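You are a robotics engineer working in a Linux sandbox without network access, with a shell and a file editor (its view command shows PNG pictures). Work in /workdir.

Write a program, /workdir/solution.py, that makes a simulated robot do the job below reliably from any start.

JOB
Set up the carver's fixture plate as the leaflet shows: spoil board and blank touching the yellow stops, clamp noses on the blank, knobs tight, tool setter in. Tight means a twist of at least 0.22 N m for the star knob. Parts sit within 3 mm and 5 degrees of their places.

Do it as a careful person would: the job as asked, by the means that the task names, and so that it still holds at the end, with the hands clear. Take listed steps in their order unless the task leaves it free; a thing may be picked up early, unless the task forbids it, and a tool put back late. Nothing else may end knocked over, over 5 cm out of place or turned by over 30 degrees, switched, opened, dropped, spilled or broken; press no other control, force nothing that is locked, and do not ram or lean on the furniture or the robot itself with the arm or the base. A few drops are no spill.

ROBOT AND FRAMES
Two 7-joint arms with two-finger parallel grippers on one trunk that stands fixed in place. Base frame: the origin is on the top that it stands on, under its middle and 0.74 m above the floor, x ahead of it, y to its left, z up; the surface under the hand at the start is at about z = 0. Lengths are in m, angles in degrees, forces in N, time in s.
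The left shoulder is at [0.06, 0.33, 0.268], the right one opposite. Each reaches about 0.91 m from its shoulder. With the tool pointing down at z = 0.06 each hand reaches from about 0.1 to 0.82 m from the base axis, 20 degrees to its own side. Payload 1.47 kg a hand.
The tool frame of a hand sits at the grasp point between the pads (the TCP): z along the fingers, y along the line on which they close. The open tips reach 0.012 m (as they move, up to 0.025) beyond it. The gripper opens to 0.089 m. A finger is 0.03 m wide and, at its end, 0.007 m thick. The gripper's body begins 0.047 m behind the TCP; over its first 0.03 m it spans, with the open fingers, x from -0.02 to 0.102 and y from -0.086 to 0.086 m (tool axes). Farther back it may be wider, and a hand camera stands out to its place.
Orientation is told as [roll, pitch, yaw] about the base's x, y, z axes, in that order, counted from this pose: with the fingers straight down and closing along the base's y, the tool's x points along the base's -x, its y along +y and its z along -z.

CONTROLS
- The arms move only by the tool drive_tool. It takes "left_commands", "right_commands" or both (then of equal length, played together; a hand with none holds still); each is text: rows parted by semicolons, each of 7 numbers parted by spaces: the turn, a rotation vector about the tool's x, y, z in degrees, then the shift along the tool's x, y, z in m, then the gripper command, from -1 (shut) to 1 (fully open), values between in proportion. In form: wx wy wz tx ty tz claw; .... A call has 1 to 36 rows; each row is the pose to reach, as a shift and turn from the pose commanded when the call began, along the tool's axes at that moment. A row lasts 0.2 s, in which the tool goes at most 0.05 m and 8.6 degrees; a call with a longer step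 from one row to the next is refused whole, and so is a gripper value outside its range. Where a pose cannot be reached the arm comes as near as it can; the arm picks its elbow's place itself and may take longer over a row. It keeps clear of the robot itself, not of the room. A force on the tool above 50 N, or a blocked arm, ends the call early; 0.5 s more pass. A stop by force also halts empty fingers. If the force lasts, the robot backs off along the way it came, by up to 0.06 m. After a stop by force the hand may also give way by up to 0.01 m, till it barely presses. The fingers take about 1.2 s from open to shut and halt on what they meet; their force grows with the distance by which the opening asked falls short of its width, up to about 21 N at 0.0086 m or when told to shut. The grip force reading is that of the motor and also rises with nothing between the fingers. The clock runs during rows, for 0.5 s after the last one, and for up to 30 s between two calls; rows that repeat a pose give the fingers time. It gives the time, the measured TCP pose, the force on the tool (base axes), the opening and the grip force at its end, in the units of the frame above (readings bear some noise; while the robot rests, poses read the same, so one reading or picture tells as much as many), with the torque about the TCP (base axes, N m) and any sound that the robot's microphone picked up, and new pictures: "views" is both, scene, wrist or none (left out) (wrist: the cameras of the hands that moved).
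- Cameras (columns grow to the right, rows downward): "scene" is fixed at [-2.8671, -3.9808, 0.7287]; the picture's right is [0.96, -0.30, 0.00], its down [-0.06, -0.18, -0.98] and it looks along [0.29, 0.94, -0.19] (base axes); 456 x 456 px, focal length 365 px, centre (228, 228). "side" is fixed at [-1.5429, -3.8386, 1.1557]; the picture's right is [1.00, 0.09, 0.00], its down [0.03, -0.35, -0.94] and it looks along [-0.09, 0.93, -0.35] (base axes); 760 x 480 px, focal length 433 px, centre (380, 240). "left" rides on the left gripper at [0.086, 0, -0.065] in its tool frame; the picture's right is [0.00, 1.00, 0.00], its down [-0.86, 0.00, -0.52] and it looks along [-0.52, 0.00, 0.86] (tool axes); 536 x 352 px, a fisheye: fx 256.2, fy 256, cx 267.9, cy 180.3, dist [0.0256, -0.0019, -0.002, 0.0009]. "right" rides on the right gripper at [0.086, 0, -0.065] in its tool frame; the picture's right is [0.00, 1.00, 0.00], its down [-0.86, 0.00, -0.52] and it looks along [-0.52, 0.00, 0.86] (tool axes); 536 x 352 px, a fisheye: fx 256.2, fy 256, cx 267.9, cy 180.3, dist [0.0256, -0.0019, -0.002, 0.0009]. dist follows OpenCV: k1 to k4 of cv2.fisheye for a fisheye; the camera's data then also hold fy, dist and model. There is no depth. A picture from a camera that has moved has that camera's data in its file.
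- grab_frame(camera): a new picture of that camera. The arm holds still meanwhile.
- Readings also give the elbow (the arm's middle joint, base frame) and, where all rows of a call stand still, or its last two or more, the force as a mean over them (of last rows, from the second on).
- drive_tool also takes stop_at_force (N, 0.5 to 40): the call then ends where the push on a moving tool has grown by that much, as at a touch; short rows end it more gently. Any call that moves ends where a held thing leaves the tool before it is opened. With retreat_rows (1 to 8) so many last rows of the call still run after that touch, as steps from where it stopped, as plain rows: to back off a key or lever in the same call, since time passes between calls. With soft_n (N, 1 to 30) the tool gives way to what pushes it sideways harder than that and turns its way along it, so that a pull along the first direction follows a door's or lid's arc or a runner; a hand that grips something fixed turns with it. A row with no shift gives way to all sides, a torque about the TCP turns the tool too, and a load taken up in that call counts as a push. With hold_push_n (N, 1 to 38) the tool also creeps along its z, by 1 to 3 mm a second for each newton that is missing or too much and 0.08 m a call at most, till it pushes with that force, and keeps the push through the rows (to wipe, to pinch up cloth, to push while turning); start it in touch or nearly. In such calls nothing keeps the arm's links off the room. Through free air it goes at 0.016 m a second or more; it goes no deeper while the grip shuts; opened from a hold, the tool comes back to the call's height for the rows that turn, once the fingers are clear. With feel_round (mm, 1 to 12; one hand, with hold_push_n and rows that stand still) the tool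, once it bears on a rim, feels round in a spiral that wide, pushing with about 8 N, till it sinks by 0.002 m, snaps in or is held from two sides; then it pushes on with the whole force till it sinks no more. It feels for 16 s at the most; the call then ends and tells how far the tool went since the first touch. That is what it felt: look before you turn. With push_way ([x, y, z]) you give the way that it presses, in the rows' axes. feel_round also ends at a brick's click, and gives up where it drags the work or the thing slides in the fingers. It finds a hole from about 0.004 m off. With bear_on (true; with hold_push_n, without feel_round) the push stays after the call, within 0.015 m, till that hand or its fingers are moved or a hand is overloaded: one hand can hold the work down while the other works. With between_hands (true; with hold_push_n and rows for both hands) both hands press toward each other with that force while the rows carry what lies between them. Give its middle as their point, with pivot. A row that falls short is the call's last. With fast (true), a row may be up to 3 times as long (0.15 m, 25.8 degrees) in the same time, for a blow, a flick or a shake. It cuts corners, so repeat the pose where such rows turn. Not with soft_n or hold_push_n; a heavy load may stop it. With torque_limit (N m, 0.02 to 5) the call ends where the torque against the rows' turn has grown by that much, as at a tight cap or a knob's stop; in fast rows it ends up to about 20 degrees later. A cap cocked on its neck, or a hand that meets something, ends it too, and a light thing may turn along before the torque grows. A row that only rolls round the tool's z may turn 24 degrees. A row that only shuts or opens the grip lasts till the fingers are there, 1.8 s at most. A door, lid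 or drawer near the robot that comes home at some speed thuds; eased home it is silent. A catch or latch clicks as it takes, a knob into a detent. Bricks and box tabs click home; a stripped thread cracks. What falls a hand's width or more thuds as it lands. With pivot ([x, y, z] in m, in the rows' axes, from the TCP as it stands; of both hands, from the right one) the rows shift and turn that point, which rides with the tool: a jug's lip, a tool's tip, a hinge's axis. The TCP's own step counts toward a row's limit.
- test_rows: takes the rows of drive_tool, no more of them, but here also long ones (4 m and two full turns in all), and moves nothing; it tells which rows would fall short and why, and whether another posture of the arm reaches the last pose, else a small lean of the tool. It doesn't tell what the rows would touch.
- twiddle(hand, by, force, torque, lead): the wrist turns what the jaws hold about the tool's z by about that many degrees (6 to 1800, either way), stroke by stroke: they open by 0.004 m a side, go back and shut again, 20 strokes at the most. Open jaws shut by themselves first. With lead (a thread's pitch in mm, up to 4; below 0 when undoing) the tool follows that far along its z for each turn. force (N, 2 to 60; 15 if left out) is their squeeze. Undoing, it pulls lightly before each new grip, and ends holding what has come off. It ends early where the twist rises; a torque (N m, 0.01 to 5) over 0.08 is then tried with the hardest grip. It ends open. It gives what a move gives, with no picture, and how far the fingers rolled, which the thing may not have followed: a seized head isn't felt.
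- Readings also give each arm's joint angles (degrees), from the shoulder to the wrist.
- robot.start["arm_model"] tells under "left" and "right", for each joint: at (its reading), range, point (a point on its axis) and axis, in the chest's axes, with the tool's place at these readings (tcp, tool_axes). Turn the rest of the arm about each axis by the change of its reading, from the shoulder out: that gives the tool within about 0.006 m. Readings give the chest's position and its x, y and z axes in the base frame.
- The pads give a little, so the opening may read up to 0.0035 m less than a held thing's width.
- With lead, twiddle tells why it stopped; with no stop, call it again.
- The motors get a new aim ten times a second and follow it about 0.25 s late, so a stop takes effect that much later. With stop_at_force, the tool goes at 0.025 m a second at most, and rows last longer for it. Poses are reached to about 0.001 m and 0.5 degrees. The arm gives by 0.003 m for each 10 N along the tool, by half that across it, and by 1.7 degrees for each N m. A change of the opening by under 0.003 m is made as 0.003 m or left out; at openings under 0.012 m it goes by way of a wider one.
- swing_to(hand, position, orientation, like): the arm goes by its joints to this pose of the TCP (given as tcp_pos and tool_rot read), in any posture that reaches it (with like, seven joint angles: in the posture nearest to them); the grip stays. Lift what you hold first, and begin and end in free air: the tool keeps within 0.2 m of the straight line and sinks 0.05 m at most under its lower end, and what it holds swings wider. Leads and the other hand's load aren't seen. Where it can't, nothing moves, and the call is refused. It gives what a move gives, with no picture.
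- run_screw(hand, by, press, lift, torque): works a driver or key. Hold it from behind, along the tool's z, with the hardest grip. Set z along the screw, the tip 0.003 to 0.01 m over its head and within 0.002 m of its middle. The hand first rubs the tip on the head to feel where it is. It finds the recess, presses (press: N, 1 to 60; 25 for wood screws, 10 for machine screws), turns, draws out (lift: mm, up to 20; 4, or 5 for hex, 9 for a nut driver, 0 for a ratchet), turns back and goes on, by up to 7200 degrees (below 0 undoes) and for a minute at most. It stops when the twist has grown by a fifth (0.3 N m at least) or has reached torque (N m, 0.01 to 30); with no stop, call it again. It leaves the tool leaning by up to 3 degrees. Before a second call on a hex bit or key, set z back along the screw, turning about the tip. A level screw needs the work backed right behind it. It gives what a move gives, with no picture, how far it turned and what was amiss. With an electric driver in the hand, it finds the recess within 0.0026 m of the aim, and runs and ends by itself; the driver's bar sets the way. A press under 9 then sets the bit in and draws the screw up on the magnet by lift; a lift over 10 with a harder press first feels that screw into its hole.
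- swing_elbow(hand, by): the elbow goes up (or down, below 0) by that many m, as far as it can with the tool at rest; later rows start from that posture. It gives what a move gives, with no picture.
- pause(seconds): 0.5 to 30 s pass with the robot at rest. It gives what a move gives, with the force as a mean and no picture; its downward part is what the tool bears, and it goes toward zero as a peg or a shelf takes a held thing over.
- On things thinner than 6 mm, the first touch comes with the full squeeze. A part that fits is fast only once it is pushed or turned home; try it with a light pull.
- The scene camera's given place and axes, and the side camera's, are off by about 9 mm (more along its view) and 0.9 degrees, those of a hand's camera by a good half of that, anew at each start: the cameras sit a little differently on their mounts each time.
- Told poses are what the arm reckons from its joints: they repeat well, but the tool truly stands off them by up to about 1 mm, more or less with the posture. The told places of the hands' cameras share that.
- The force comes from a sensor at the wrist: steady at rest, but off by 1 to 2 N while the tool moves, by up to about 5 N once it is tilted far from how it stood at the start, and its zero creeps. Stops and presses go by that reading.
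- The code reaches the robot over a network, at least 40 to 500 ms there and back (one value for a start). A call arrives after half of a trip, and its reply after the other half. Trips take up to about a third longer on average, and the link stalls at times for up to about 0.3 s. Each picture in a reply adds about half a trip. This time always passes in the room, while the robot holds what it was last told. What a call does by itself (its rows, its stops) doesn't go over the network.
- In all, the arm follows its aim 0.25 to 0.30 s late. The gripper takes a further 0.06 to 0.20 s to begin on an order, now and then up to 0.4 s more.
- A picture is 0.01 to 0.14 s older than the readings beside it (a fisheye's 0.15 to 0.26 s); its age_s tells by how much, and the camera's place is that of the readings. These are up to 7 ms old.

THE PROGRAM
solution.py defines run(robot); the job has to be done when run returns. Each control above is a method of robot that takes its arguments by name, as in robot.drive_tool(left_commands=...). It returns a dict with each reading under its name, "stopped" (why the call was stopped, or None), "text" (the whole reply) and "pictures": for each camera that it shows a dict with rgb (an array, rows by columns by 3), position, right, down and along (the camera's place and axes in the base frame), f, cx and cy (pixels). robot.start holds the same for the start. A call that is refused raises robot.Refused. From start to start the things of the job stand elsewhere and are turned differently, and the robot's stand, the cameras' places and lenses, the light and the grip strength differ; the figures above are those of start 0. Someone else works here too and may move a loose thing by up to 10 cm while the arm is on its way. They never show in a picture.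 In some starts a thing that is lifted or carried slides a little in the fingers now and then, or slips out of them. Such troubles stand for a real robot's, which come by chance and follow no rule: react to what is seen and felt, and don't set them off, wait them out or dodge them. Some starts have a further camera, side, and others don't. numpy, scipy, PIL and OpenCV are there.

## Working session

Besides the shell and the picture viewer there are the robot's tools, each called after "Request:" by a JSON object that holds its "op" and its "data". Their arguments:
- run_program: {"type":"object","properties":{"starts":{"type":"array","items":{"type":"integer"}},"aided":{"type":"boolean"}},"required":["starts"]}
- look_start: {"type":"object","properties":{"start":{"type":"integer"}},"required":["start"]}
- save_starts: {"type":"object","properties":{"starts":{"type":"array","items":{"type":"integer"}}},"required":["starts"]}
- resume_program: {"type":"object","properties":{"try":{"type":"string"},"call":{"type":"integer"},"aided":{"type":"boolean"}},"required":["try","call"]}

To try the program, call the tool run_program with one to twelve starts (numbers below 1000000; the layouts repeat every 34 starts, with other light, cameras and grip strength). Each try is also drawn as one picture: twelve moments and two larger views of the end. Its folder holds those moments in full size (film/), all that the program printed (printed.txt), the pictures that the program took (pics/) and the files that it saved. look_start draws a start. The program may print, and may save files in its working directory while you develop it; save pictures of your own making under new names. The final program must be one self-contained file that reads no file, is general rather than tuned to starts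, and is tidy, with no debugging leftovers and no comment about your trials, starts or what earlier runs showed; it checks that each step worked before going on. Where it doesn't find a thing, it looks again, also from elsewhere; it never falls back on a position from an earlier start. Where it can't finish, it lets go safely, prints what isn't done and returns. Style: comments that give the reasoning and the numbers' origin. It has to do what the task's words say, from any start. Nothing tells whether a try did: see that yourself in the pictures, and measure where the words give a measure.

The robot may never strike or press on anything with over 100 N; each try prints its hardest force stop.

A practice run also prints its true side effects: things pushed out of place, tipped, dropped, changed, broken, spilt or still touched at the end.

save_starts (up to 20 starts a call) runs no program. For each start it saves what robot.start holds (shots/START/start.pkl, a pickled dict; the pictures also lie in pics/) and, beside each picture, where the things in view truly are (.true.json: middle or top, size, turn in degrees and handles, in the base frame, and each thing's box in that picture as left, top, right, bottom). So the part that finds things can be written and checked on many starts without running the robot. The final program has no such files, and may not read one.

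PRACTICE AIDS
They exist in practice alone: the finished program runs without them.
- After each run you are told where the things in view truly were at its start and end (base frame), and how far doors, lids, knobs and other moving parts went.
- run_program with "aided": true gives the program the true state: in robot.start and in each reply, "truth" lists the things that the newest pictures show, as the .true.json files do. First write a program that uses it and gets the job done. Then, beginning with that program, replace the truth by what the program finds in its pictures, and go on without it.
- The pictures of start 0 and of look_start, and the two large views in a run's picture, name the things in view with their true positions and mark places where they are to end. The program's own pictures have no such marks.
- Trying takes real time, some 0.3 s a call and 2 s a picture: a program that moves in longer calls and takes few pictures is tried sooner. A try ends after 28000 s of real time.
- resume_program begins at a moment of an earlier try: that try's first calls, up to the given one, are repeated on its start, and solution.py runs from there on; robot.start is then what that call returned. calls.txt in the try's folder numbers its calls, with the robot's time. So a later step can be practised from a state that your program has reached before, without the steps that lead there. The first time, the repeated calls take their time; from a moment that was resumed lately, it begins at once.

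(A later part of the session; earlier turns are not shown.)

```bash
cd /workdir && ls && wc -l src/* && diff -r /tmp/src_b src
```

```text
__pycache__
a1.txt
a2.txt
ba.pkl
ba.py
ba2.py
base.py
build.sh
cam.py
carve.py
carve_left.pkl
carve_right.pkl
cases
cl.py
col.py
dims.py
dry.py
e1.py
e2.py
e3.py
e4.py
e5.py
e6.py
e7.py
e8.py
ed.py
endg.py
endm.py
fin.py
kin.py
knobs.pkl
lay.py
lib.py
m6.py
mk_resume.py
mont.py
mp.py
pics
pv.py
rp.py
runs
sheet.py
shots
solution.py
src
start0
t1.py
t10.py
t11.py
t12.py
t13.py
t14.py
t15.py
t16.py
t17.py
t18.py
t19.py
t2.py
t20.py
t21.py
t22.py
t23.py
t24.py
t25.py
t26.py
t27.py
t28.py
t29.py
t3.py
t30.py
t31.py
t32.py
t33.py
t34.py
t35.py
t36.py
t37.py
t38.py
t39.py
t4.py
t40.py
t41.py
t42.py
t43.py
t44.py
t45.py
t46.py
t47.py
t48.py
t49.py
t5.py
t50.py
t51.py
t52.py
t53.py
t54.py
t55.py
t56.py
t57.py
t58.py
t59.py
t6.py
t60.py
t61.py
t62.py
t63.py
t64.py
t65.py
t66.py
t67.py
t68.py
t69.py
t7.py
t70.py
t71.py
t72.py
t73.py
t74.py
t75.py
t76.py
t77.py
t78.py
t79.py
t8.py
t80.py
t81.py
t82.py
t83.py
t84.py
t85.py
t86.py
t87.py
t88.py
t89.py
t9.py
t90.py
t91.py
t92.py
t93.py
tr.py
v
v1_solution.txt
x_boards.py
x_drag.py
x_drop.py
x_guard.py
x_links.py
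x_push.py
x_resume.py
x_strand.py
x_survey.py
x_swing.py
xl.pkl
   291 src/a_parts.py
   571 src/b_vision.py
   483 src/c_motion.py
   340 src/d_bench.py
    57 src/dev.py
   266 src/e_plans.py
   487 src/f_job.py
  2495 total
diff -r /tmp/src_b/c_motion.py src/c_motion.py
5a6,7
> # A part is first lifted this far straight up, which frees a pin from its hole.
> LIFT_OFF = 0.015
188c190,193
<     """One arm with its hand and camera. load: the held part's corners in the tool frame."""
---
>     """One arm with its hand and camera.
> 
>     load: the held part's corners in the tool frame; slant: how far the hand has to back out before it can rise.
>     """
196c201
<         self.aim, self.load = FULL_OPENING, NO_LOAD
---
>         self.aim, self.load, self.slant = FULL_OPENING, NO_LOAD, 0
301c306
<     def reach(self, tools, opening, load=NO_LOAD):
---
>     def reach(self, tools, opening, load=NO_LOAD, slant=0):
304a310
>         slant: the length of a last stretch that runs along the fingers instead.
306c312,318
<         tools = np.array(tools)
---
>         stages = [np.array(tools)]
>         if slant:
>             stages += [shift(LIFT_OFF * Z) @ stages[0] @ shift(-back * Z) for back in (0, slant)]
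>         lifts = np.maximum(HOVER - carry(stages[-1], np.vstack([hand_corners(opening), load]))[..., 2].min(1), 0)
>         for _ in range(2):
>             stages.append(stages[-1].copy())
>             stages[-1][:, 2, 3] += lifts / 2
308,309c320
<         lifts = np.maximum(HOVER - carry(tools, np.vstack([hand_corners(opening), load]))[..., 2].min(1), 0)
<         q, which = self.chain.postures(tools)
---
>         q, which = self.chain.postures(stages[0])
319c330
<             for share in (0, 0.5, 1):
---
>             for stage in stages:
321,324c332,333
<                     raised = tools[which[trying]]
<                     raised[:, 2, 3] += share * lifts[which[trying]]
<                     posture, reached = self.chain.solve(raised, posture)
<                     air = np.minimum(air, self.clearance(posture, opening, load, REST, aloft=share == 1))
---
>                     posture, reached = self.chain.solve(stage[which[trying]], posture)
>                     air = np.minimum(air, self.clearance(posture, opening, load, REST, aloft=stage is stages[-1]))
383c392
<         If the robot's guard holds it down, it first backs out the way the fingers point.
---
>         If it came in aslant, or the robot's guard holds it down, it first backs out the way the fingers point.
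385,387c394,397
<         for back in (0, 0.008, 0.016, 0.016):
<             short = HOVER - apply(self.T, np.vstack([hand_corners(self.opening), self.load]))[:, 2].min()
<             if short < 0.008:
---
>         first, self.slant = self.slant, 0
>         for back in (first, 0.008, 0.016, 0.016):
>             corners = np.vstack([hand_corners(self.opening), self.load])
>             if apply(self.T, corners)[:, 2].min() > HOVER - 0.008:
390c400,401
<             stopped = self.drive([start] * bool(back) + line(start, shift(short * Z) @ start, 0.025))
---
>             top = shift(max(HOVER - apply(start, corners)[:, 2].min(), 0) * Z) @ start
>             stopped = self.drive(line(self.T, start, 0.02) * bool(back) + line(start, top, 0.025))
diff -r /tmp/src_b/e_plans.py src/e_plans.py
13a14,15
> # Under the mast's bracket or a shoulder, the hand comes in along its fingers for a last stretch this long.
> SLANT = 0.06
18c20
< Way = collections.namedtuple("Way", "cost arm tool opening posture")
---
> Way = collections.namedtuple("Way", "cost arm tool opening posture slant")
62c64
< def ways(arms, tools, widths, relief, slacks, load=NO_LOAD):
---
> def ways(arms, tools, widths, relief, slacks, load=NO_LOAD, slant=0):
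72c74,75
<             margin = relief.margin(apply(tool, hand_skin(width, opening)))
---
>             margin = min(relief.margin(apply(tool @ shift(-back * Z), hand_skin(width, opening)))
>                          for back in np.arange(0, slant + 0.001, 0.015))
79c82
<         for n, posture, more in zip(costs, *arm.reach([tools[n] for n in costs], opening, load)):
---
>         for n, posture, more in zip(costs, *arm.reach([tools[n] for n in costs], opening, load, slant)):
81c84
<                 found[n].append(Way(costs[n] + more, arm, tools[n], opening, posture))
---
>                 found[n].append(Way(costs[n] + more, arm, tools[n], opening, posture, slant))
113c116
<     A plumb hand is preferred to a tilted one; anyhow: failing both, a cramped grasp will do.
---
>     A plumb hand is preferred to a tilted one; anyhow: failing both, a cramped grasp will do, even one aslant.
118c121,122
<     for tilts, cramped in [((0,), False), (TILTS, False)] + [((0, *TILTS), True)] * anyhow:
---
>     last_resorts = [((0, *TILTS), True, 0), (TILTS, True, SLANT)]
>     for tilts, cramped, slant in [((0,), False, 0), (TILTS, False, 0)] + last_resorts * anyhow:
121c125
<                      relief, (0.008, 0.005, 0.003))
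---
>                      relief, (0.008, 0.005, 0.003), slant=slant)
diff -r /tmp/src_b/f_job.py src/f_job.py
37c37
<     def descend(self, tool, above):
---
>     def descend(self, tool, above, slant=0):
40,43c40,46
<         over = shift(max(arm.T[2, 3] - target[2, 3], 0) * Z) @ target
<         if not arm.can_drive([over, tool, over]):
<             raise Trouble("the arm cannot come straight down there")
<         if arm.drive(line(arm.T, over, 0.01) + line(over, target, 0.005), stop_at_force=BUMP):
---
>         bend = target @ shift(-slant * Z)
>         over = shift(max(arm.T[2, 3] - bend[2, 3], 0) * Z) @ bend
>         if not arm.can_drive([over, bend, tool, bend, over]):
>             raise Trouble("the arm cannot come down there")
>         arm.slant = slant
>         rows = line(arm.T, over, 0.01) + line(over, bend, 0.005) + line(bend, target, 0.005) * bool(slant)
>         if arm.drive(rows, stop_at_force=BUMP):
68c71
<         self.descend(way.tool, 0.008)
---
>         self.descend(way.tool, 0.008, way.slant)
97c100
<         if arm.move(shift(0.015 * Z) @ arm.T, 0.005, stop_at_force=2 * BUMP):
---
>         if arm.move(shift(LIFT_OFF * Z) @ arm.T, 0.005, stop_at_force=2 * BUMP):
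305c308,309
<             ready = looked_at is self.part and way.arm is self.arm and norm((way.tool - self.arm.T)[:2, 3]) < 0.03
---
>             to_go = way.tool @ shift(-way.slant * Z) - self.arm.T
>             ready = looked_at is self.part and way.arm is self.arm and norm(to_go[:2, 3]) < 0.03
```

```bash
cd /workdir && cat src/c_motion.py
```

```text
# --------------------------------------------------------------------------------------- moving

# Apart from the leaflet, the highest thing is a knob set on its stud's tip, at 0.086 m.
CLUTTER = 0.09
HOVER = CLUTTER + 0.015
# A part is first lifted this far straight up, which frees a pin from its hole.
LIFT_OFF = 0.015
# Air to leave round the arm's links, which settle up to 0.01 m off the planned posture, and round
# the hand and the robot's own parts, whose places are known better. On its way it takes more.
AIR, CLOSE_AIR, WAY_AIR = 0.016, 0.006, 0.028
# How much of that air may be gone once the arm has settled.
SETTLING = 0.0055
# swing_to wants this much more than drive_tool toward the mast and the other arm.
SWING_AIR = 0.01
# The robot's own guard zones have their margin built in; rows may still land 1 mm off.
GUARD_AIR = 0.002
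# Joint travel left unused: elbow and wrist never pass through straight, where the arm's way is
# hard to foresee, and near the last joint's limit drive_tool would swing the elbow out instead.
JOINT_RESERVE = np.radians([(8, 8), (8, 8), (8, 8), (35, 6), (6, 6), (103, 35), (22, 22)])
# With the upper arm twisted further than this (radians), swing_to often finds no way on.
PLAIN_TWIST = 1.5
# An idle arm waits folded high over its own shoulder, where the other can pass under it.
REST = np.radians([0, -30, 0, 70, 0, 125, 0])
# A joint's weight in the length of a way: the first ones move the most.
JOINT_WEIGHTS = np.array([1, 1, 0.8, 0.8, 0.5, 0.5, 0.3])
# The right arm's links as balls, sized from the other hand's pictures; the left is its mirror image.
# Each is (joint that carries it, x, y, z from the shoulder with all joints at zero, radius).
LINK_BALLS = np.array([
    (0, 0, 0, 0, 0.066), (1, 0, 0.073, 0, 0.062), (1, 0, 0.073, 0.06, 0.06), (1, 0, 0.071, 0.113, 0.06),
    (1, 0, 0, 0.13, 0.057), (2, 0, 0, 0.19, 0.056), (2, 0.005, 0.012, 0.255, 0.057), (2, 0.052, 0.035, 0.293, 0.057),
    (3, 0.052, -0.02, 0.293, 0.056), (3, 0.052, -0.075, 0.293, 0.059), (3, 0.014, -0.075, 0.335, 0.058),
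    (3, -0.025, -0.063, 0.375, 0.058), (3, -0.025, 0, 0.385, 0.056), (3, -0.025, 0, 0.44, 0.056),
    (4, -0.025, 0, 0.49, 0.055), (4, -0.025, -0.035, 0.54, 0.048), (4, -0.025, -0.054, 0.59, 0.047),
    (4, -0.025, -0.048, 0.637, 0.052), (5, -0.025, 0.016, 0.636, 0.054), (5, -0.065, 0, 0.636, 0.052),
    (6, -0.101, 0, 0.64, 0.056), (6, -0.101, 0, 0.707, 0.052)])


def hand_balls(opening):
    """The gripper and its camera as (x, y, z, radius) in the tool frame."""
    w, tip = opening / 2, tip_reach(opening)
    pairs = [(0, w + 0.005, tip - 0.014, 0.019), (0, w + 0.012, tip - 0.046, 0.022),
             (0, min(w + 0.022, 0.06), tip - 0.08, 0.03), (0.003, 0.028, -0.075, 0.037), (0, 0.022, -0.122, 0.045)]
    single = [(-0.04, 0, -0.1, 0.03), (0.058, 0, -0.107, 0.026), (0.092, 0, -0.081, 0.029)]
    return np.array(pairs + [(x, -y, z, r) for x, y, z, r in pairs] + single)


def ball_gap(points, balls):
    """How far each point lies outside the nearest of some balls."""
    return (cdist(points.reshape(-1, 3), balls[:, :3]) - balls[:, 3]).min(1).reshape(points.shape[:-1])


def apply_each(poses, points):
    return (poses[..., :3, :3] @ points[..., None])[..., 0] + poses[..., :3, 3]


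def carry(tools, points):
    """Points of the tool frame in the base frame, for each of many tool poses."""
    return points @ tools[:, :3, :3].transpose(0, 2, 1) + tools[:, None, :3, 3]


class Room:
    """What the arms keep clear of. The bench stands in a corner, with walls left and ahead.

    Until they are seen, the walls count as close and the leaflet as standing anywhere.
    """

    def __init__(self):
        self.left, self.front = 0.48, 0.66
        self.leaflet = None

    @property
    def floor(self):
        return LEAFLET_BODY[:, 2].max() + 0.01 if self.leaflet is None else CLUTTER

    def gap(self, points):
        # The bench is 1.2 m wide; on the next one, nothing tall stands within 0.22 m of it.
        gaps = [self.left - points[..., 1], self.front - points[..., 0], points[..., 1] - self.left + 1.42]
        if self.leaflet is not None:
            local = apply(inv(self.leaflet), points)
            gaps.append((local @ LEAFLET_FACES[:, :3].T + LEAFLET_FACES[:, 3]).max(-1))
        return np.min(gaps, 0)


class Chain:
    """An arm's kinematics, for many postures (radians) at once."""

    def __init__(self, start, side):
        model = start["arm_model"][side]
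        chest = pose(Rotation.from_matrix(np.transpose(start["chest axes"])).as_matrix(), start["chest position"])
        self.told = np.radians(model["at"])
        self.limits = np.radians(model["range"]) + JOINT_RESERVE * (1, -1)
        self.points = apply(chest, model["point"])
        self.axes = unit(np.array(model["axis"]) @ chest[:3, :3].T)
        self.tool = chest @ pose(Rotation.from_matrix(np.transpose(model["tool_axes"])).as_matrix(), model["tcp"])
        self.shoulder = self.points[0]
        self.column = COLUMN + (*self.shoulder[:2], 0, 0)
        self.handed = np.sign(self.axes[0, 2])
        self.carriers = LINK_BALLS[:, 0].astype(int)
        upright = self.shoulder + LINK_BALLS[:, 1:4] * (1, self.handed, 1)
        self.middles = apply_each(inv(self.moves(np.zeros((1, 7)))[0, self.carriers]), upright)

    def moves(self, q):
        """How each link has moved from the posture for which the model was told."""
        K = np.cross(np.eye(3), self.axes[:, None])
        change = (q - self.told)[..., None, None]
        moves = np.tile(np.eye(4), (len(q), 7, 1, 1))
        moves[..., :3, :3] += np.sin(change) * K + (1 - np.cos(change)) * (K @ K)
        moves[..., :3, 3] = self.points - apply_each(moves, self.points)
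        for joint in range(1, 7):
            moves[:, joint] = moves[:, joint - 1] @ moves[:, joint]
        return moves

    def forward(self, q):
        """The tool poses, and a point on and the direction of each joint's axis."""
        moves = self.moves(q)
        points = apply_each(moves, self.points)
        return moves[:, 6] @ self.tool, points, apply_each(moves, self.points + self.axes) - points

    def solve(self, targets, q):
        """The postures nearest to q that reach the targets, as drive_tool picks them, and which do."""
        q, todo = q.copy(), np.arange(len(q))
        for _ in range(25):
            tools, points, axes = self.forward(q[todo])
            turns = Rotation.from_matrix(targets[todo, :3, :3] @ tools[:, :3, :3].transpose(0, 2, 1)).as_rotvec()
            error = np.hstack([targets[todo, :3, 3] - tools[:, :3, 3], 0.3 * turns])
            J = np.concatenate([np.cross(axes, tools[:, None, :3, 3] - points), 0.3 * axes], 2)
            step = (J @ np.linalg.solve(J.transpose(0, 2, 1) @ J + 2e-4 * np.eye(6), error[..., None]))[..., 0]
            q[todo] += step / np.maximum(1, abs(step).max(1, keepdims=True) / 0.35)
            todo = todo[abs(error).max(1) > 2e-4]
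            if not len(todo):
                break
        return q, ~np.isin(np.arange(len(q)), todo)

    def postures(self, targets):
        """All postures for each target, with the number of the target that each one reaches.

        With the last joint given, the wrist's place is known; that fixes the elbow's bend, and the
        rest follows in closed form, twice for the wrist and twice again for the shoulder.
        """
        def about(axis, angles):
            return Rotation.from_rotvec(np.outer(angles, axis)).as_matrix()

        def seen_from(R, v):
            return (v[..., None, :] @ R)[:, 0]

        (tool,), (points,), _ = self.forward(np.zeros((1, 7)))
        upper, fore, hand = np.diff([points[1], points[3], points[5], tool[:3, 3]], axis=0)
        choices = itertools.product(range(len(targets)), np.linspace(*self.limits[6], 42)[1:-1], (1, -1))
        which, q7, branch = np.array(list(choices)).T
        which, twist = which.astype(int), self.handed * Z
        R6 = targets[which, :3, :3] @ tool[:3, :3].T @ about(twist, -q7)
        wrist = targets[which, :3, 3] - R6 @ hand - self.shoulder
        bend = ((wrist ** 2).sum(1) - upper @ upper - fore @ fore) / (2 * norm(upper) * norm(fore))
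        q4 = np.radians(angle(upper, fore)) + np.arccos(np.clip(bend, -1, 1))
        in4, in6 = seen_from(about(Y, q4), upper) + fore, seen_from(R6, wrist)
        lean = in4[:, 2] / np.hypot(in6[:, 0], in6[:, 2])
        q6 = np.arctan2(-in6[:, 0], in6[:, 2]) + branch * np.arccos(np.clip(lean, -1, 1))
        R5 = R6 @ about(Y, -q6)
        in5 = seen_from(R5, wrist) * np.sign(in4[:, :1])
        q5 = self.handed * np.arctan2(-in5[:, 1], in5[:, 0])
        R3 = R5 @ about(twist, -q5) @ about(Y, -q4)
        q1, q3 = self.handed * np.arctan2([R3[:, 1, 2], R3[:, 2, 1]], [R3[:, 0, 2], -R3[:, 2, 0]])
        q = np.c_[q1, np.arccos(np.clip(R3[:, 2, 2], -1, 1)), q3, q4, q5, q6, q7]
        q = np.vstack([q, q * (1, -1, 1, 1, 1, 1, 1) + (np.pi, 0, np.pi, 0, 0, 0, 0)])
        q = (q + np.pi) % (2 * np.pi) - np.pi
        keep = np.tile((abs(bend) < 1) & (abs(lean) < 1), 2) & self.allows(q)
        return q[keep], np.tile(which, 2)[keep]

    def guard_gap(self, points):
        """How far points lie outside the zone round this arm's column that the robot keeps its hands out of.

        By test_rows it is 0.068 m in radius, and set forward by 17 mm at the foot and 7 mm higher up.
        """
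        x, y, z = np.moveaxis(points - self.shoulder * (1, 1, 0), -1, 0)
        return np.hypot(x - np.where(z < 0.095, 0.017, 0.007), y) - 0.068 + np.maximum(z - 0.19, 0)

    def allows(self, q):
        """Within the joints' limits, and not wound so far that the hand must have passed behind the shoulder."""
        return ((q > self.limits[:, 0]) & (q < self.limits[:, 1])).all(1) & (abs(q[:, 0] + q[:, 2]) < np.pi)

    def balls(self, q, hand):
        """The tool poses, and the middles and radii of the links' balls followed by the hand's."""
        moves = self.moves(q)
        tools = moves[:, 6] @ self.tool
        middles = np.concatenate([apply_each(moves[:, self.carriers], self.middles), carry(tools, hand[:, :3])], 1)
        return tools, middles, np.r_[LINK_BALLS[:, 4], hand[:, 3]]


class Arm:
    """One arm with its hand and camera.

    load: the held part's corners in the tool frame; slant: how far the hand has to back out before it can rise.
    """

    def __init__(self, robot, side, room):
        self.robot, self.side, self.room = robot, side, room
        self.chain = Chain(robot.start, side)
        self.other = None
        self.mount, self.plate = CAMERA_MOUNT, None
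        self.tint = bench_tint(np.asarray(robot.start["pictures"][side]["rgb"]))
        self.aim, self.load, self.slant = FULL_OPENING, NO_LOAD, 0
        self.tried, self.shunned = self.chain.told, []
        self.trail = collections.deque(maxlen=12)
        self.dice = np.random.default_rng(0)
        self.read(robot.start)

    def read(self, reply):
        rotation = Rotation.from_euler("xyz", reply[self.side + "_tool_rot"], degrees=True).as_matrix()
        self.T = pose(rotation, reply[self.side + "_tcp_pos"]) @ TOOL_DOWN
        self.q = np.radians(reply[self.side + "_joint angles"])
        self.opening = reply[self.side + "_opening"]
        self.force = np.array(reply[self.side + "_force"])
        self.reply = reply

    def call(self, control, **arguments):
        """Use one of the robot's controls; tells why it was stopped, if it was."""
        try:
            self.read(getattr(self.robot, control)(**arguments))
        except self.robot.Refused as refusal:
            raise Trouble(f"{control} was refused: {refusal}") from None
        return self.reply["stopped"]

    def rows(self, poses):
        """Rows count from the measured pose, so the servo's steady error cancels out."""
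        steps = [inv(self.T) @ T for T in poses]
        rows = [(*Rotation.from_matrix(step[:3, :3]).as_rotvec(degrees=True), *step[:3, 3],
                 2 * self.aim / FULL_OPENING - 1) for step in steps]
        return {self.side + "_commands": "; ".join(" ".join(f"{value:.5f}" for value in row) for row in rows)}

    def foreseen(self, poses):
        """The postures in which drive_tool would go through poses, beginning with the present one."""
        return np.vstack(list(itertools.accumulate(poses, lambda q, T: self.chain.solve(T[None], q)[0],
                                                   initial=self.q[None])))

    def can_drive(self, poses):
        """Whether the robot finds that it can reach poses, and the arm would stay clear of the room in them."""
        air = self.clearance(self.foreseen(poses), self.opening, self.load, self.other.q, aloft=False)
        return air.min() > AIR - SETTLING and "fall short" not in self.robot.test_rows(**self.rows(poses))["text"]

    def drive(self, poses, views="none", **options):
        """Go through poses, one a row."""
        for first in range(0, len(poses), 36):
            stopped = self.call("drive_tool", **self.rows(poses[first:first + 36]), views=views, **options)
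            if stopped:
                return stopped
        return None

    def move(self, target, step=0.04, start=None, **options):
        """Go straight to a pose; start: where the line begins, if the tool stands a little off it."""
        return self.drive(line(self.T if start is None else start, target, step), **options)

    def feel(self, step):
        """Take a small step and tell the force on the tool once it rests.

        The pose's error is left alone: making up for it reverses joints, which jolts the tips by 2 mm.
        """
        self.drive([shift(step) @ self.T] * 4)
        return np.array(self.reply.get(self.side + "_mean force", self.force))

    def set_opening(self, opening):
        self.aim = float(np.clip(opening, 0, FULL_OPENING))
        self.drive([self.T] * 2)

    def picture(self):
        """Two still rows first, because a picture is up to 0.26 s older than the readings."""
        self.drive([self.T] * 2, views="wrist")
        if self.side not in self.reply["pictures"]:
            self.call("grab_frame", camera=self.side)
        return self.view()

    def view(self):
        view = View(self.reply["pictures"][self.side], self.side, self.T, self.mount, self.tint)
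        view.clear &= ~view.cover([apply(self.T, box(*size)) for size in hand_boxes(self.opening)[:9]], 2)
        return view

    def clearance(self, q, opening, load, other_q, aloft=True):
        """The least air round the arm in each posture; aloft: also under the hand and its load."""
        hand = hand_balls(opening)
        if len(load):
            # Five balls along the load's longest extent.
            middle = load.mean(0)
            along = np.linalg.svd(load - middle, full_matrices=False)[2][0]
            reach = (load - middle) @ along
            girth = norm(load - middle - np.outer(reach, along), axis=1).max()
            spots = middle + np.outer(np.linspace(-1, 1, 5) * max(abs(reach).max() - girth / 2, 0), along)
            hand = np.vstack([hand, np.c_[spots, np.full(5, girth)]])
        tools, middles, radii = self.chain.balls(q, hand)
        _, theirs, their_radii = self.other.chain.balls(other_q[None], hand_balls(FULL_OPENING))
        robot = np.vstack([MAST, self.other.chain.column, np.c_[theirs[0], their_radii]])
        # Links can meet only if three or more joints lie between them.
        carriers = np.r_[self.chain.carriers, np.full(len(hand), 7)]
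        near, far = np.nonzero(carriers[:, None] + 3 <= carriers)
        apart = [ball_gap(middles, robot) - radii - SWING_AIR * aloft,
                 (ball_gap(middles, self.chain.column) - radii)[:, carriers > 2],
                 norm(middles[:, near] - middles[:, far], axis=2) - radii[near] - radii[far]]
        shell = carry(tools, np.vstack([hand_shell(round(opening, 2)), load]))
        gaps = [gap + AIR - CLOSE_AIR for gap in (*apart, self.room.gap(shell))]
        gaps += [arm.chain.guard_gap(shell[:, :len(shell[0]) - len(load)]) + AIR - GUARD_AIR
                 for arm in (self, self.other)]
        gaps += [(self.room.gap(middles) - radii)[:, (carriers > 0) & (carriers < 7)],
                 (middles[..., 2] - radii - self.room.floor + WAY_AIR)[:, (carriers > 1) & (carriers < 6)]]
        if aloft:
            gaps.append(shell[..., 2] - self.room.floor + WAY_AIR)
        return np.min([gap.reshape(len(q), -1).min(1) for gap in gaps], 0)

    def reach(self, tools, opening, load=NO_LOAD, slant=0):
        """For each tool pose, the best posture to come straight down on it from, and its cost.

        The cost is infinite where there is none. The other arm is taken to be at rest.
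        slant: the length of a last stretch that runs along the fingers instead.
        """
        stages = [np.array(tools)]
        if slant:
            stages += [shift(LIFT_OFF * Z) @ stages[0] @ shift(-back * Z) for back in (0, slant)]
        lifts = np.maximum(HOVER - carry(stages[-1], np.vstack([hand_corners(opening), load]))[..., 2].min(1), 0)
        for _ in range(2):
            stages.append(stages[-1].copy())
            stages[-1][:, 2, 3] += lifts / 2
        best, costs = np.zeros((len(tools), 7)), np.full(len(tools), np.inf)
        q, which = self.chain.postures(stages[0])
        # Prefer a plain posture near the present one, not stretched, with the last joint well in range.
        cost = (0.12 * norm((q - self.q) * JOINT_WEIGHTS, axis=1) + 0.25 * abs(q[:, 2]) + 0.25 * abs(q[:, 4])
                + 0.4 * ramp(abs(q[:, 6]), 2.0, 2.7) + 0.5 * ramp(q[:, 3], 0.9, 0.5) + (abs(q[:, 2]) > PLAIN_TWIST))
        # Each target's postures are tried from the cheapest on, four at a time.
        order = np.lexsort((cost, which))
        rank = np.arange(len(q)) - np.searchsorted(which[order], which[order])
        for batch in range(12):
            trying = order[(rank // 4 == batch) & (cost[order] < costs[which[order]])]
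            posture, air = q[trying], np.full(len(trying), np.inf)
            for stage in stages:
                if len(trying):
                    posture, reached = self.chain.solve(stage[which[trying]], posture)
                    air = np.minimum(air, self.clearance(posture, opening, load, REST, aloft=stage is stages[-1]))
                    keep = reached & self.chain.allows(posture) & (air > AIR)
                    trying, posture, air = trying[keep], posture[keep], air[keep]
            # A posture in which things went wrong costs more, and is given up after the third time.
            mishaps = ramp(cdist(posture, np.reshape(self.shunned, (-1, 7))), 0.5, 0.2).sum(1)
            totals = cost[trying] + 0.6 * ramp(air, WAY_AIR, AIR) + np.where(mishaps < 2.5, mishaps, np.inf)
            for n, above, total in zip(which[trying], posture, totals):
                if total < costs[n]:
                    best[n], costs[n] = above, total
        return best, costs

    def route(self, goal):
        """Postures that lead to the goal by straight joint moves, from a lazily checked road map."""
        def air(q):
            return self.clearance(q, self.opening, self.load, self.other.q)

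        def tilt(q):
            return np.degrees(np.arccos(np.clip(-self.chain.forward(q)[0][:, 2, 2], -1, 1)))

        def free(q):
            """Near the ends, which may be tight, less air has to do."""
            needed = (at_ends - 0.003 + 0.025 * cdist(q * JOINT_WEIGHTS, nodes[:2] * JOINT_WEIGHTS)).min(1)
            return (air(q) > np.minimum(needed, WAY_AIR)) & (tilt(q) < most_tilt) & (abs(q[:, 2]) < most_twist)

        nodes, verdicts = np.array([self.q, goal]), {}
        # swing_to keeps to the posture asked for only while the tool points more or less down.
        at_ends, most_tilt = air(nodes), max(45, tilt(nodes).max() + 5)
        most_twist = max(PLAIN_TWIST, *abs(nodes[:, 2])) + 0.3
        for spread in (None, 0, 0.25, 0.5, 0.9, 0.5):
            if spread is not None:
                q = np.linspace(self.q, goal, 7).repeat(8, 0) + self.dice.normal(0, spread, (56, 7))
                raised = self.chain.forward(q)[0]
                raised[:, 2, 3] += np.tile(np.linspace(0.02, 0.23, 8), 7)
                raised[:, :3, :3] = Rotation.from_rotvec(np.cross(Z, raised[:, :3, 2])).as_matrix() @ raised[:, :3, :3]
                # Out of an awkward posture, the way it came is the likeliest way.
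                q = np.vstack([self.chain.solve(raised, q)[0], *(self.trail if spread == 0.25 else ())])
                nodes = np.vstack([nodes, q[self.chain.allows(q) & free(q)]])
            # Every further leg costs a halt; a length of zero means that there is no leg.
            lengths = cdist(nodes * JOINT_WEIGHTS, nodes * JOINT_WEIGHTS) + 0.3
            for _ in range(2 * len(nodes)):
                for leg in [leg for leg, fine in verdicts.items() if not fine]:
                    lengths[leg] = 0
                before = dijkstra(lengths, indices=0, return_predecessors=True)[1]
                way = [1]
                while way[0] > 0:
                    way.insert(0, before[way[0]])
                if way[0] < 0:
                    break
                for a, b in zip(way, way[1:]):
                    if (a, b) not in verdicts:
                        steps = 3 + int(norm((nodes[a] - nodes[b]) * JOINT_WEIGHTS) / 0.04)
                        verdicts[a, b] = free(np.linspace(nodes[a], nodes[b], steps)).all()
                if all(verdicts[leg] for leg in zip(way, way[1:])):
                    return nodes[way[1:]]
        raise Trouble(f"the {self.side} arm finds no free way")

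    def rise(self):
        """Go straight up until the hand and its load are above everything on the bench.

        If it came in aslant, or the robot's guard holds it down, it first backs out the way the fingers point.
        """
        first, self.slant = self.slant, 0
        for back in (first, 0.008, 0.016, 0.016):
            corners = np.vstack([hand_corners(self.opening), self.load])
            if apply(self.T, corners)[:, 2].min() > HOVER - 0.008:
                return None
            start = self.T @ shift(-back * Z)
            top = shift(max(HOVER - apply(start, corners)[:, 2].min(), 0) * Z) @ start
            stopped = self.drive(line(self.T, start, 0.02) * bool(back) + line(start, top, 0.025))
            if stopped:
                return stopped
        return "it cannot rise"

    def off(self, q):
        """How far the arm stands off a posture, from the elbow on: a plumb upper arm may turn on the spot."""
        here, there = self.chain.balls(np.array([self.q, q]), hand_balls(self.opening))[1]
        return norm(here - there, axis=1)[np.flatnonzero(self.chain.carriers > 1)[0]:].max()

    def legs(self, start, end):
        """swing_to moves all joints evenly unless the tool strays 0.2 m or sinks 0.05 m; such legs are halved."""
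        path = self.chain.forward(np.linspace(start, end, 15))[0][:, :3, 3]
        if (norm(path - np.linspace(path[0], path[-1], 15), axis=1).max() < 0.15
                and path[:, 2].min() > path[[0, -1], 2].min() - 0.03):
            return [end]
        return self.legs(start, (start + end) / 2) + self.legs((start + end) / 2, end)

    def swing(self, q):
        self.trail.append(self.q)
        tools = self.chain.forward(np.linspace(self.q, q, 15))[0]
        angles = Rotation.from_matrix((tools[-1] @ TOOL_DOWN)[:3, :3]).as_euler("xyz", degrees=True)
        try:
            return self.call("swing_to", hand=self.side, position=tools[-1, :3, 3].tolist(),
                             orientation=angles.tolist(), like=np.degrees(q).tolist())
        except Trouble:
            # drive_tool can follow the same way, if the postures that it will pick are free too.
            rows = [T for a, b in zip(tools, tools[1:]) for T in line(a, b, 0.03)]
            postures = self.foreseen(rows)
            air = self.clearance(postures, self.opening, self.load, self.other.q)
            if air.min() < min(air[0] - 0.003, AIR) or not self.chain.allows(postures[-1:]):
                raise
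            return self.drive(rows)

    def travel(self, goal):
        """Go to a posture above the bench's clutter; the way is planned anew if a leg ends off its posture."""
        self.tried = goal
        stopped = self.rise()
        for _ in range(4 * (not stopped and abs(goal - self.q).max() > 0.01)):
            for q in [q for leg in itertools.pairwise([self.q, *self.route(goal)]) for q in self.legs(*leg)]:
                stopped = self.swing(q)
                if stopped or self.off(q) > 0.025 or abs(self.q - q).max() > 0.3:
                    break
            if stopped or self.off(goal) < 0.025:
                break
        if stopped:
            raise Trouble(f"the {self.side} arm was stopped on its way: {stopped}")
        if norm((self.chain.forward(goal[None])[0][0] - self.T)[:3, 3]) > 0.02:
            raise Trouble(f"the {self.side} arm does not get there")

    def retire(self):
        if abs(self.q - REST).max() > 0.15:
            self.travel(REST)


def line(start, end, step):
    """Poses from start to end, at most step and 7 degrees apart."""
    count = int(max(norm(end[:3, 3] - start[:3, 3]) / step, np.degrees(norm(rotation_between(start, end))) / 7)) + 1
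    return [blend(start, end, (n + 1) / count) for n in range(count)]


class Relief:
    """The heights of things on the bench on a 1 mm grid, widened by each of several margins."""
    CORNER = np.array([-0.15, -0.85])
    MARGINS = (1, 2, 3, 5, 8, 12)

    def __init__(self, bodies):
        # Heights are stored in half millimetres.
        self.height = np.zeros((1700, 1000), np.uint8)
        for corners in sorted(bodies, key=lambda corners: corners[:, 2].max()):
            rim = cv2.convexHull(np.round((corners[:, :2] - self.CORNER) * 8000).astype(np.int32))
            cv2.fillConvexPoly(self.height, rim, min(round(corners[:, 2].max() * 2000), 255), shift=3)
        self.widened = np.stack([cv2.dilate(self.height, disc(margin)) for margin in self.MARGINS], 2)

    def cells(self, points):
        cells = np.clip(np.round((points[..., :2] - self.CORNER) * 1000).astype(int), 0, (999, 1699))
        return cells[..., 1], cells[..., 0]

    def margin(self, points):
        """The widest margin (m) with which points can come straight down to where they are."""
        points = points[points[:, 2] < CLUTTER + 0.005]
        fits = (self.widened[self.cells(points)] / 2000 + 0.0008 < points[:, 2:]).all(0)
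        return max(np.compress(fits, self.MARGINS), default=0) / 1000
```

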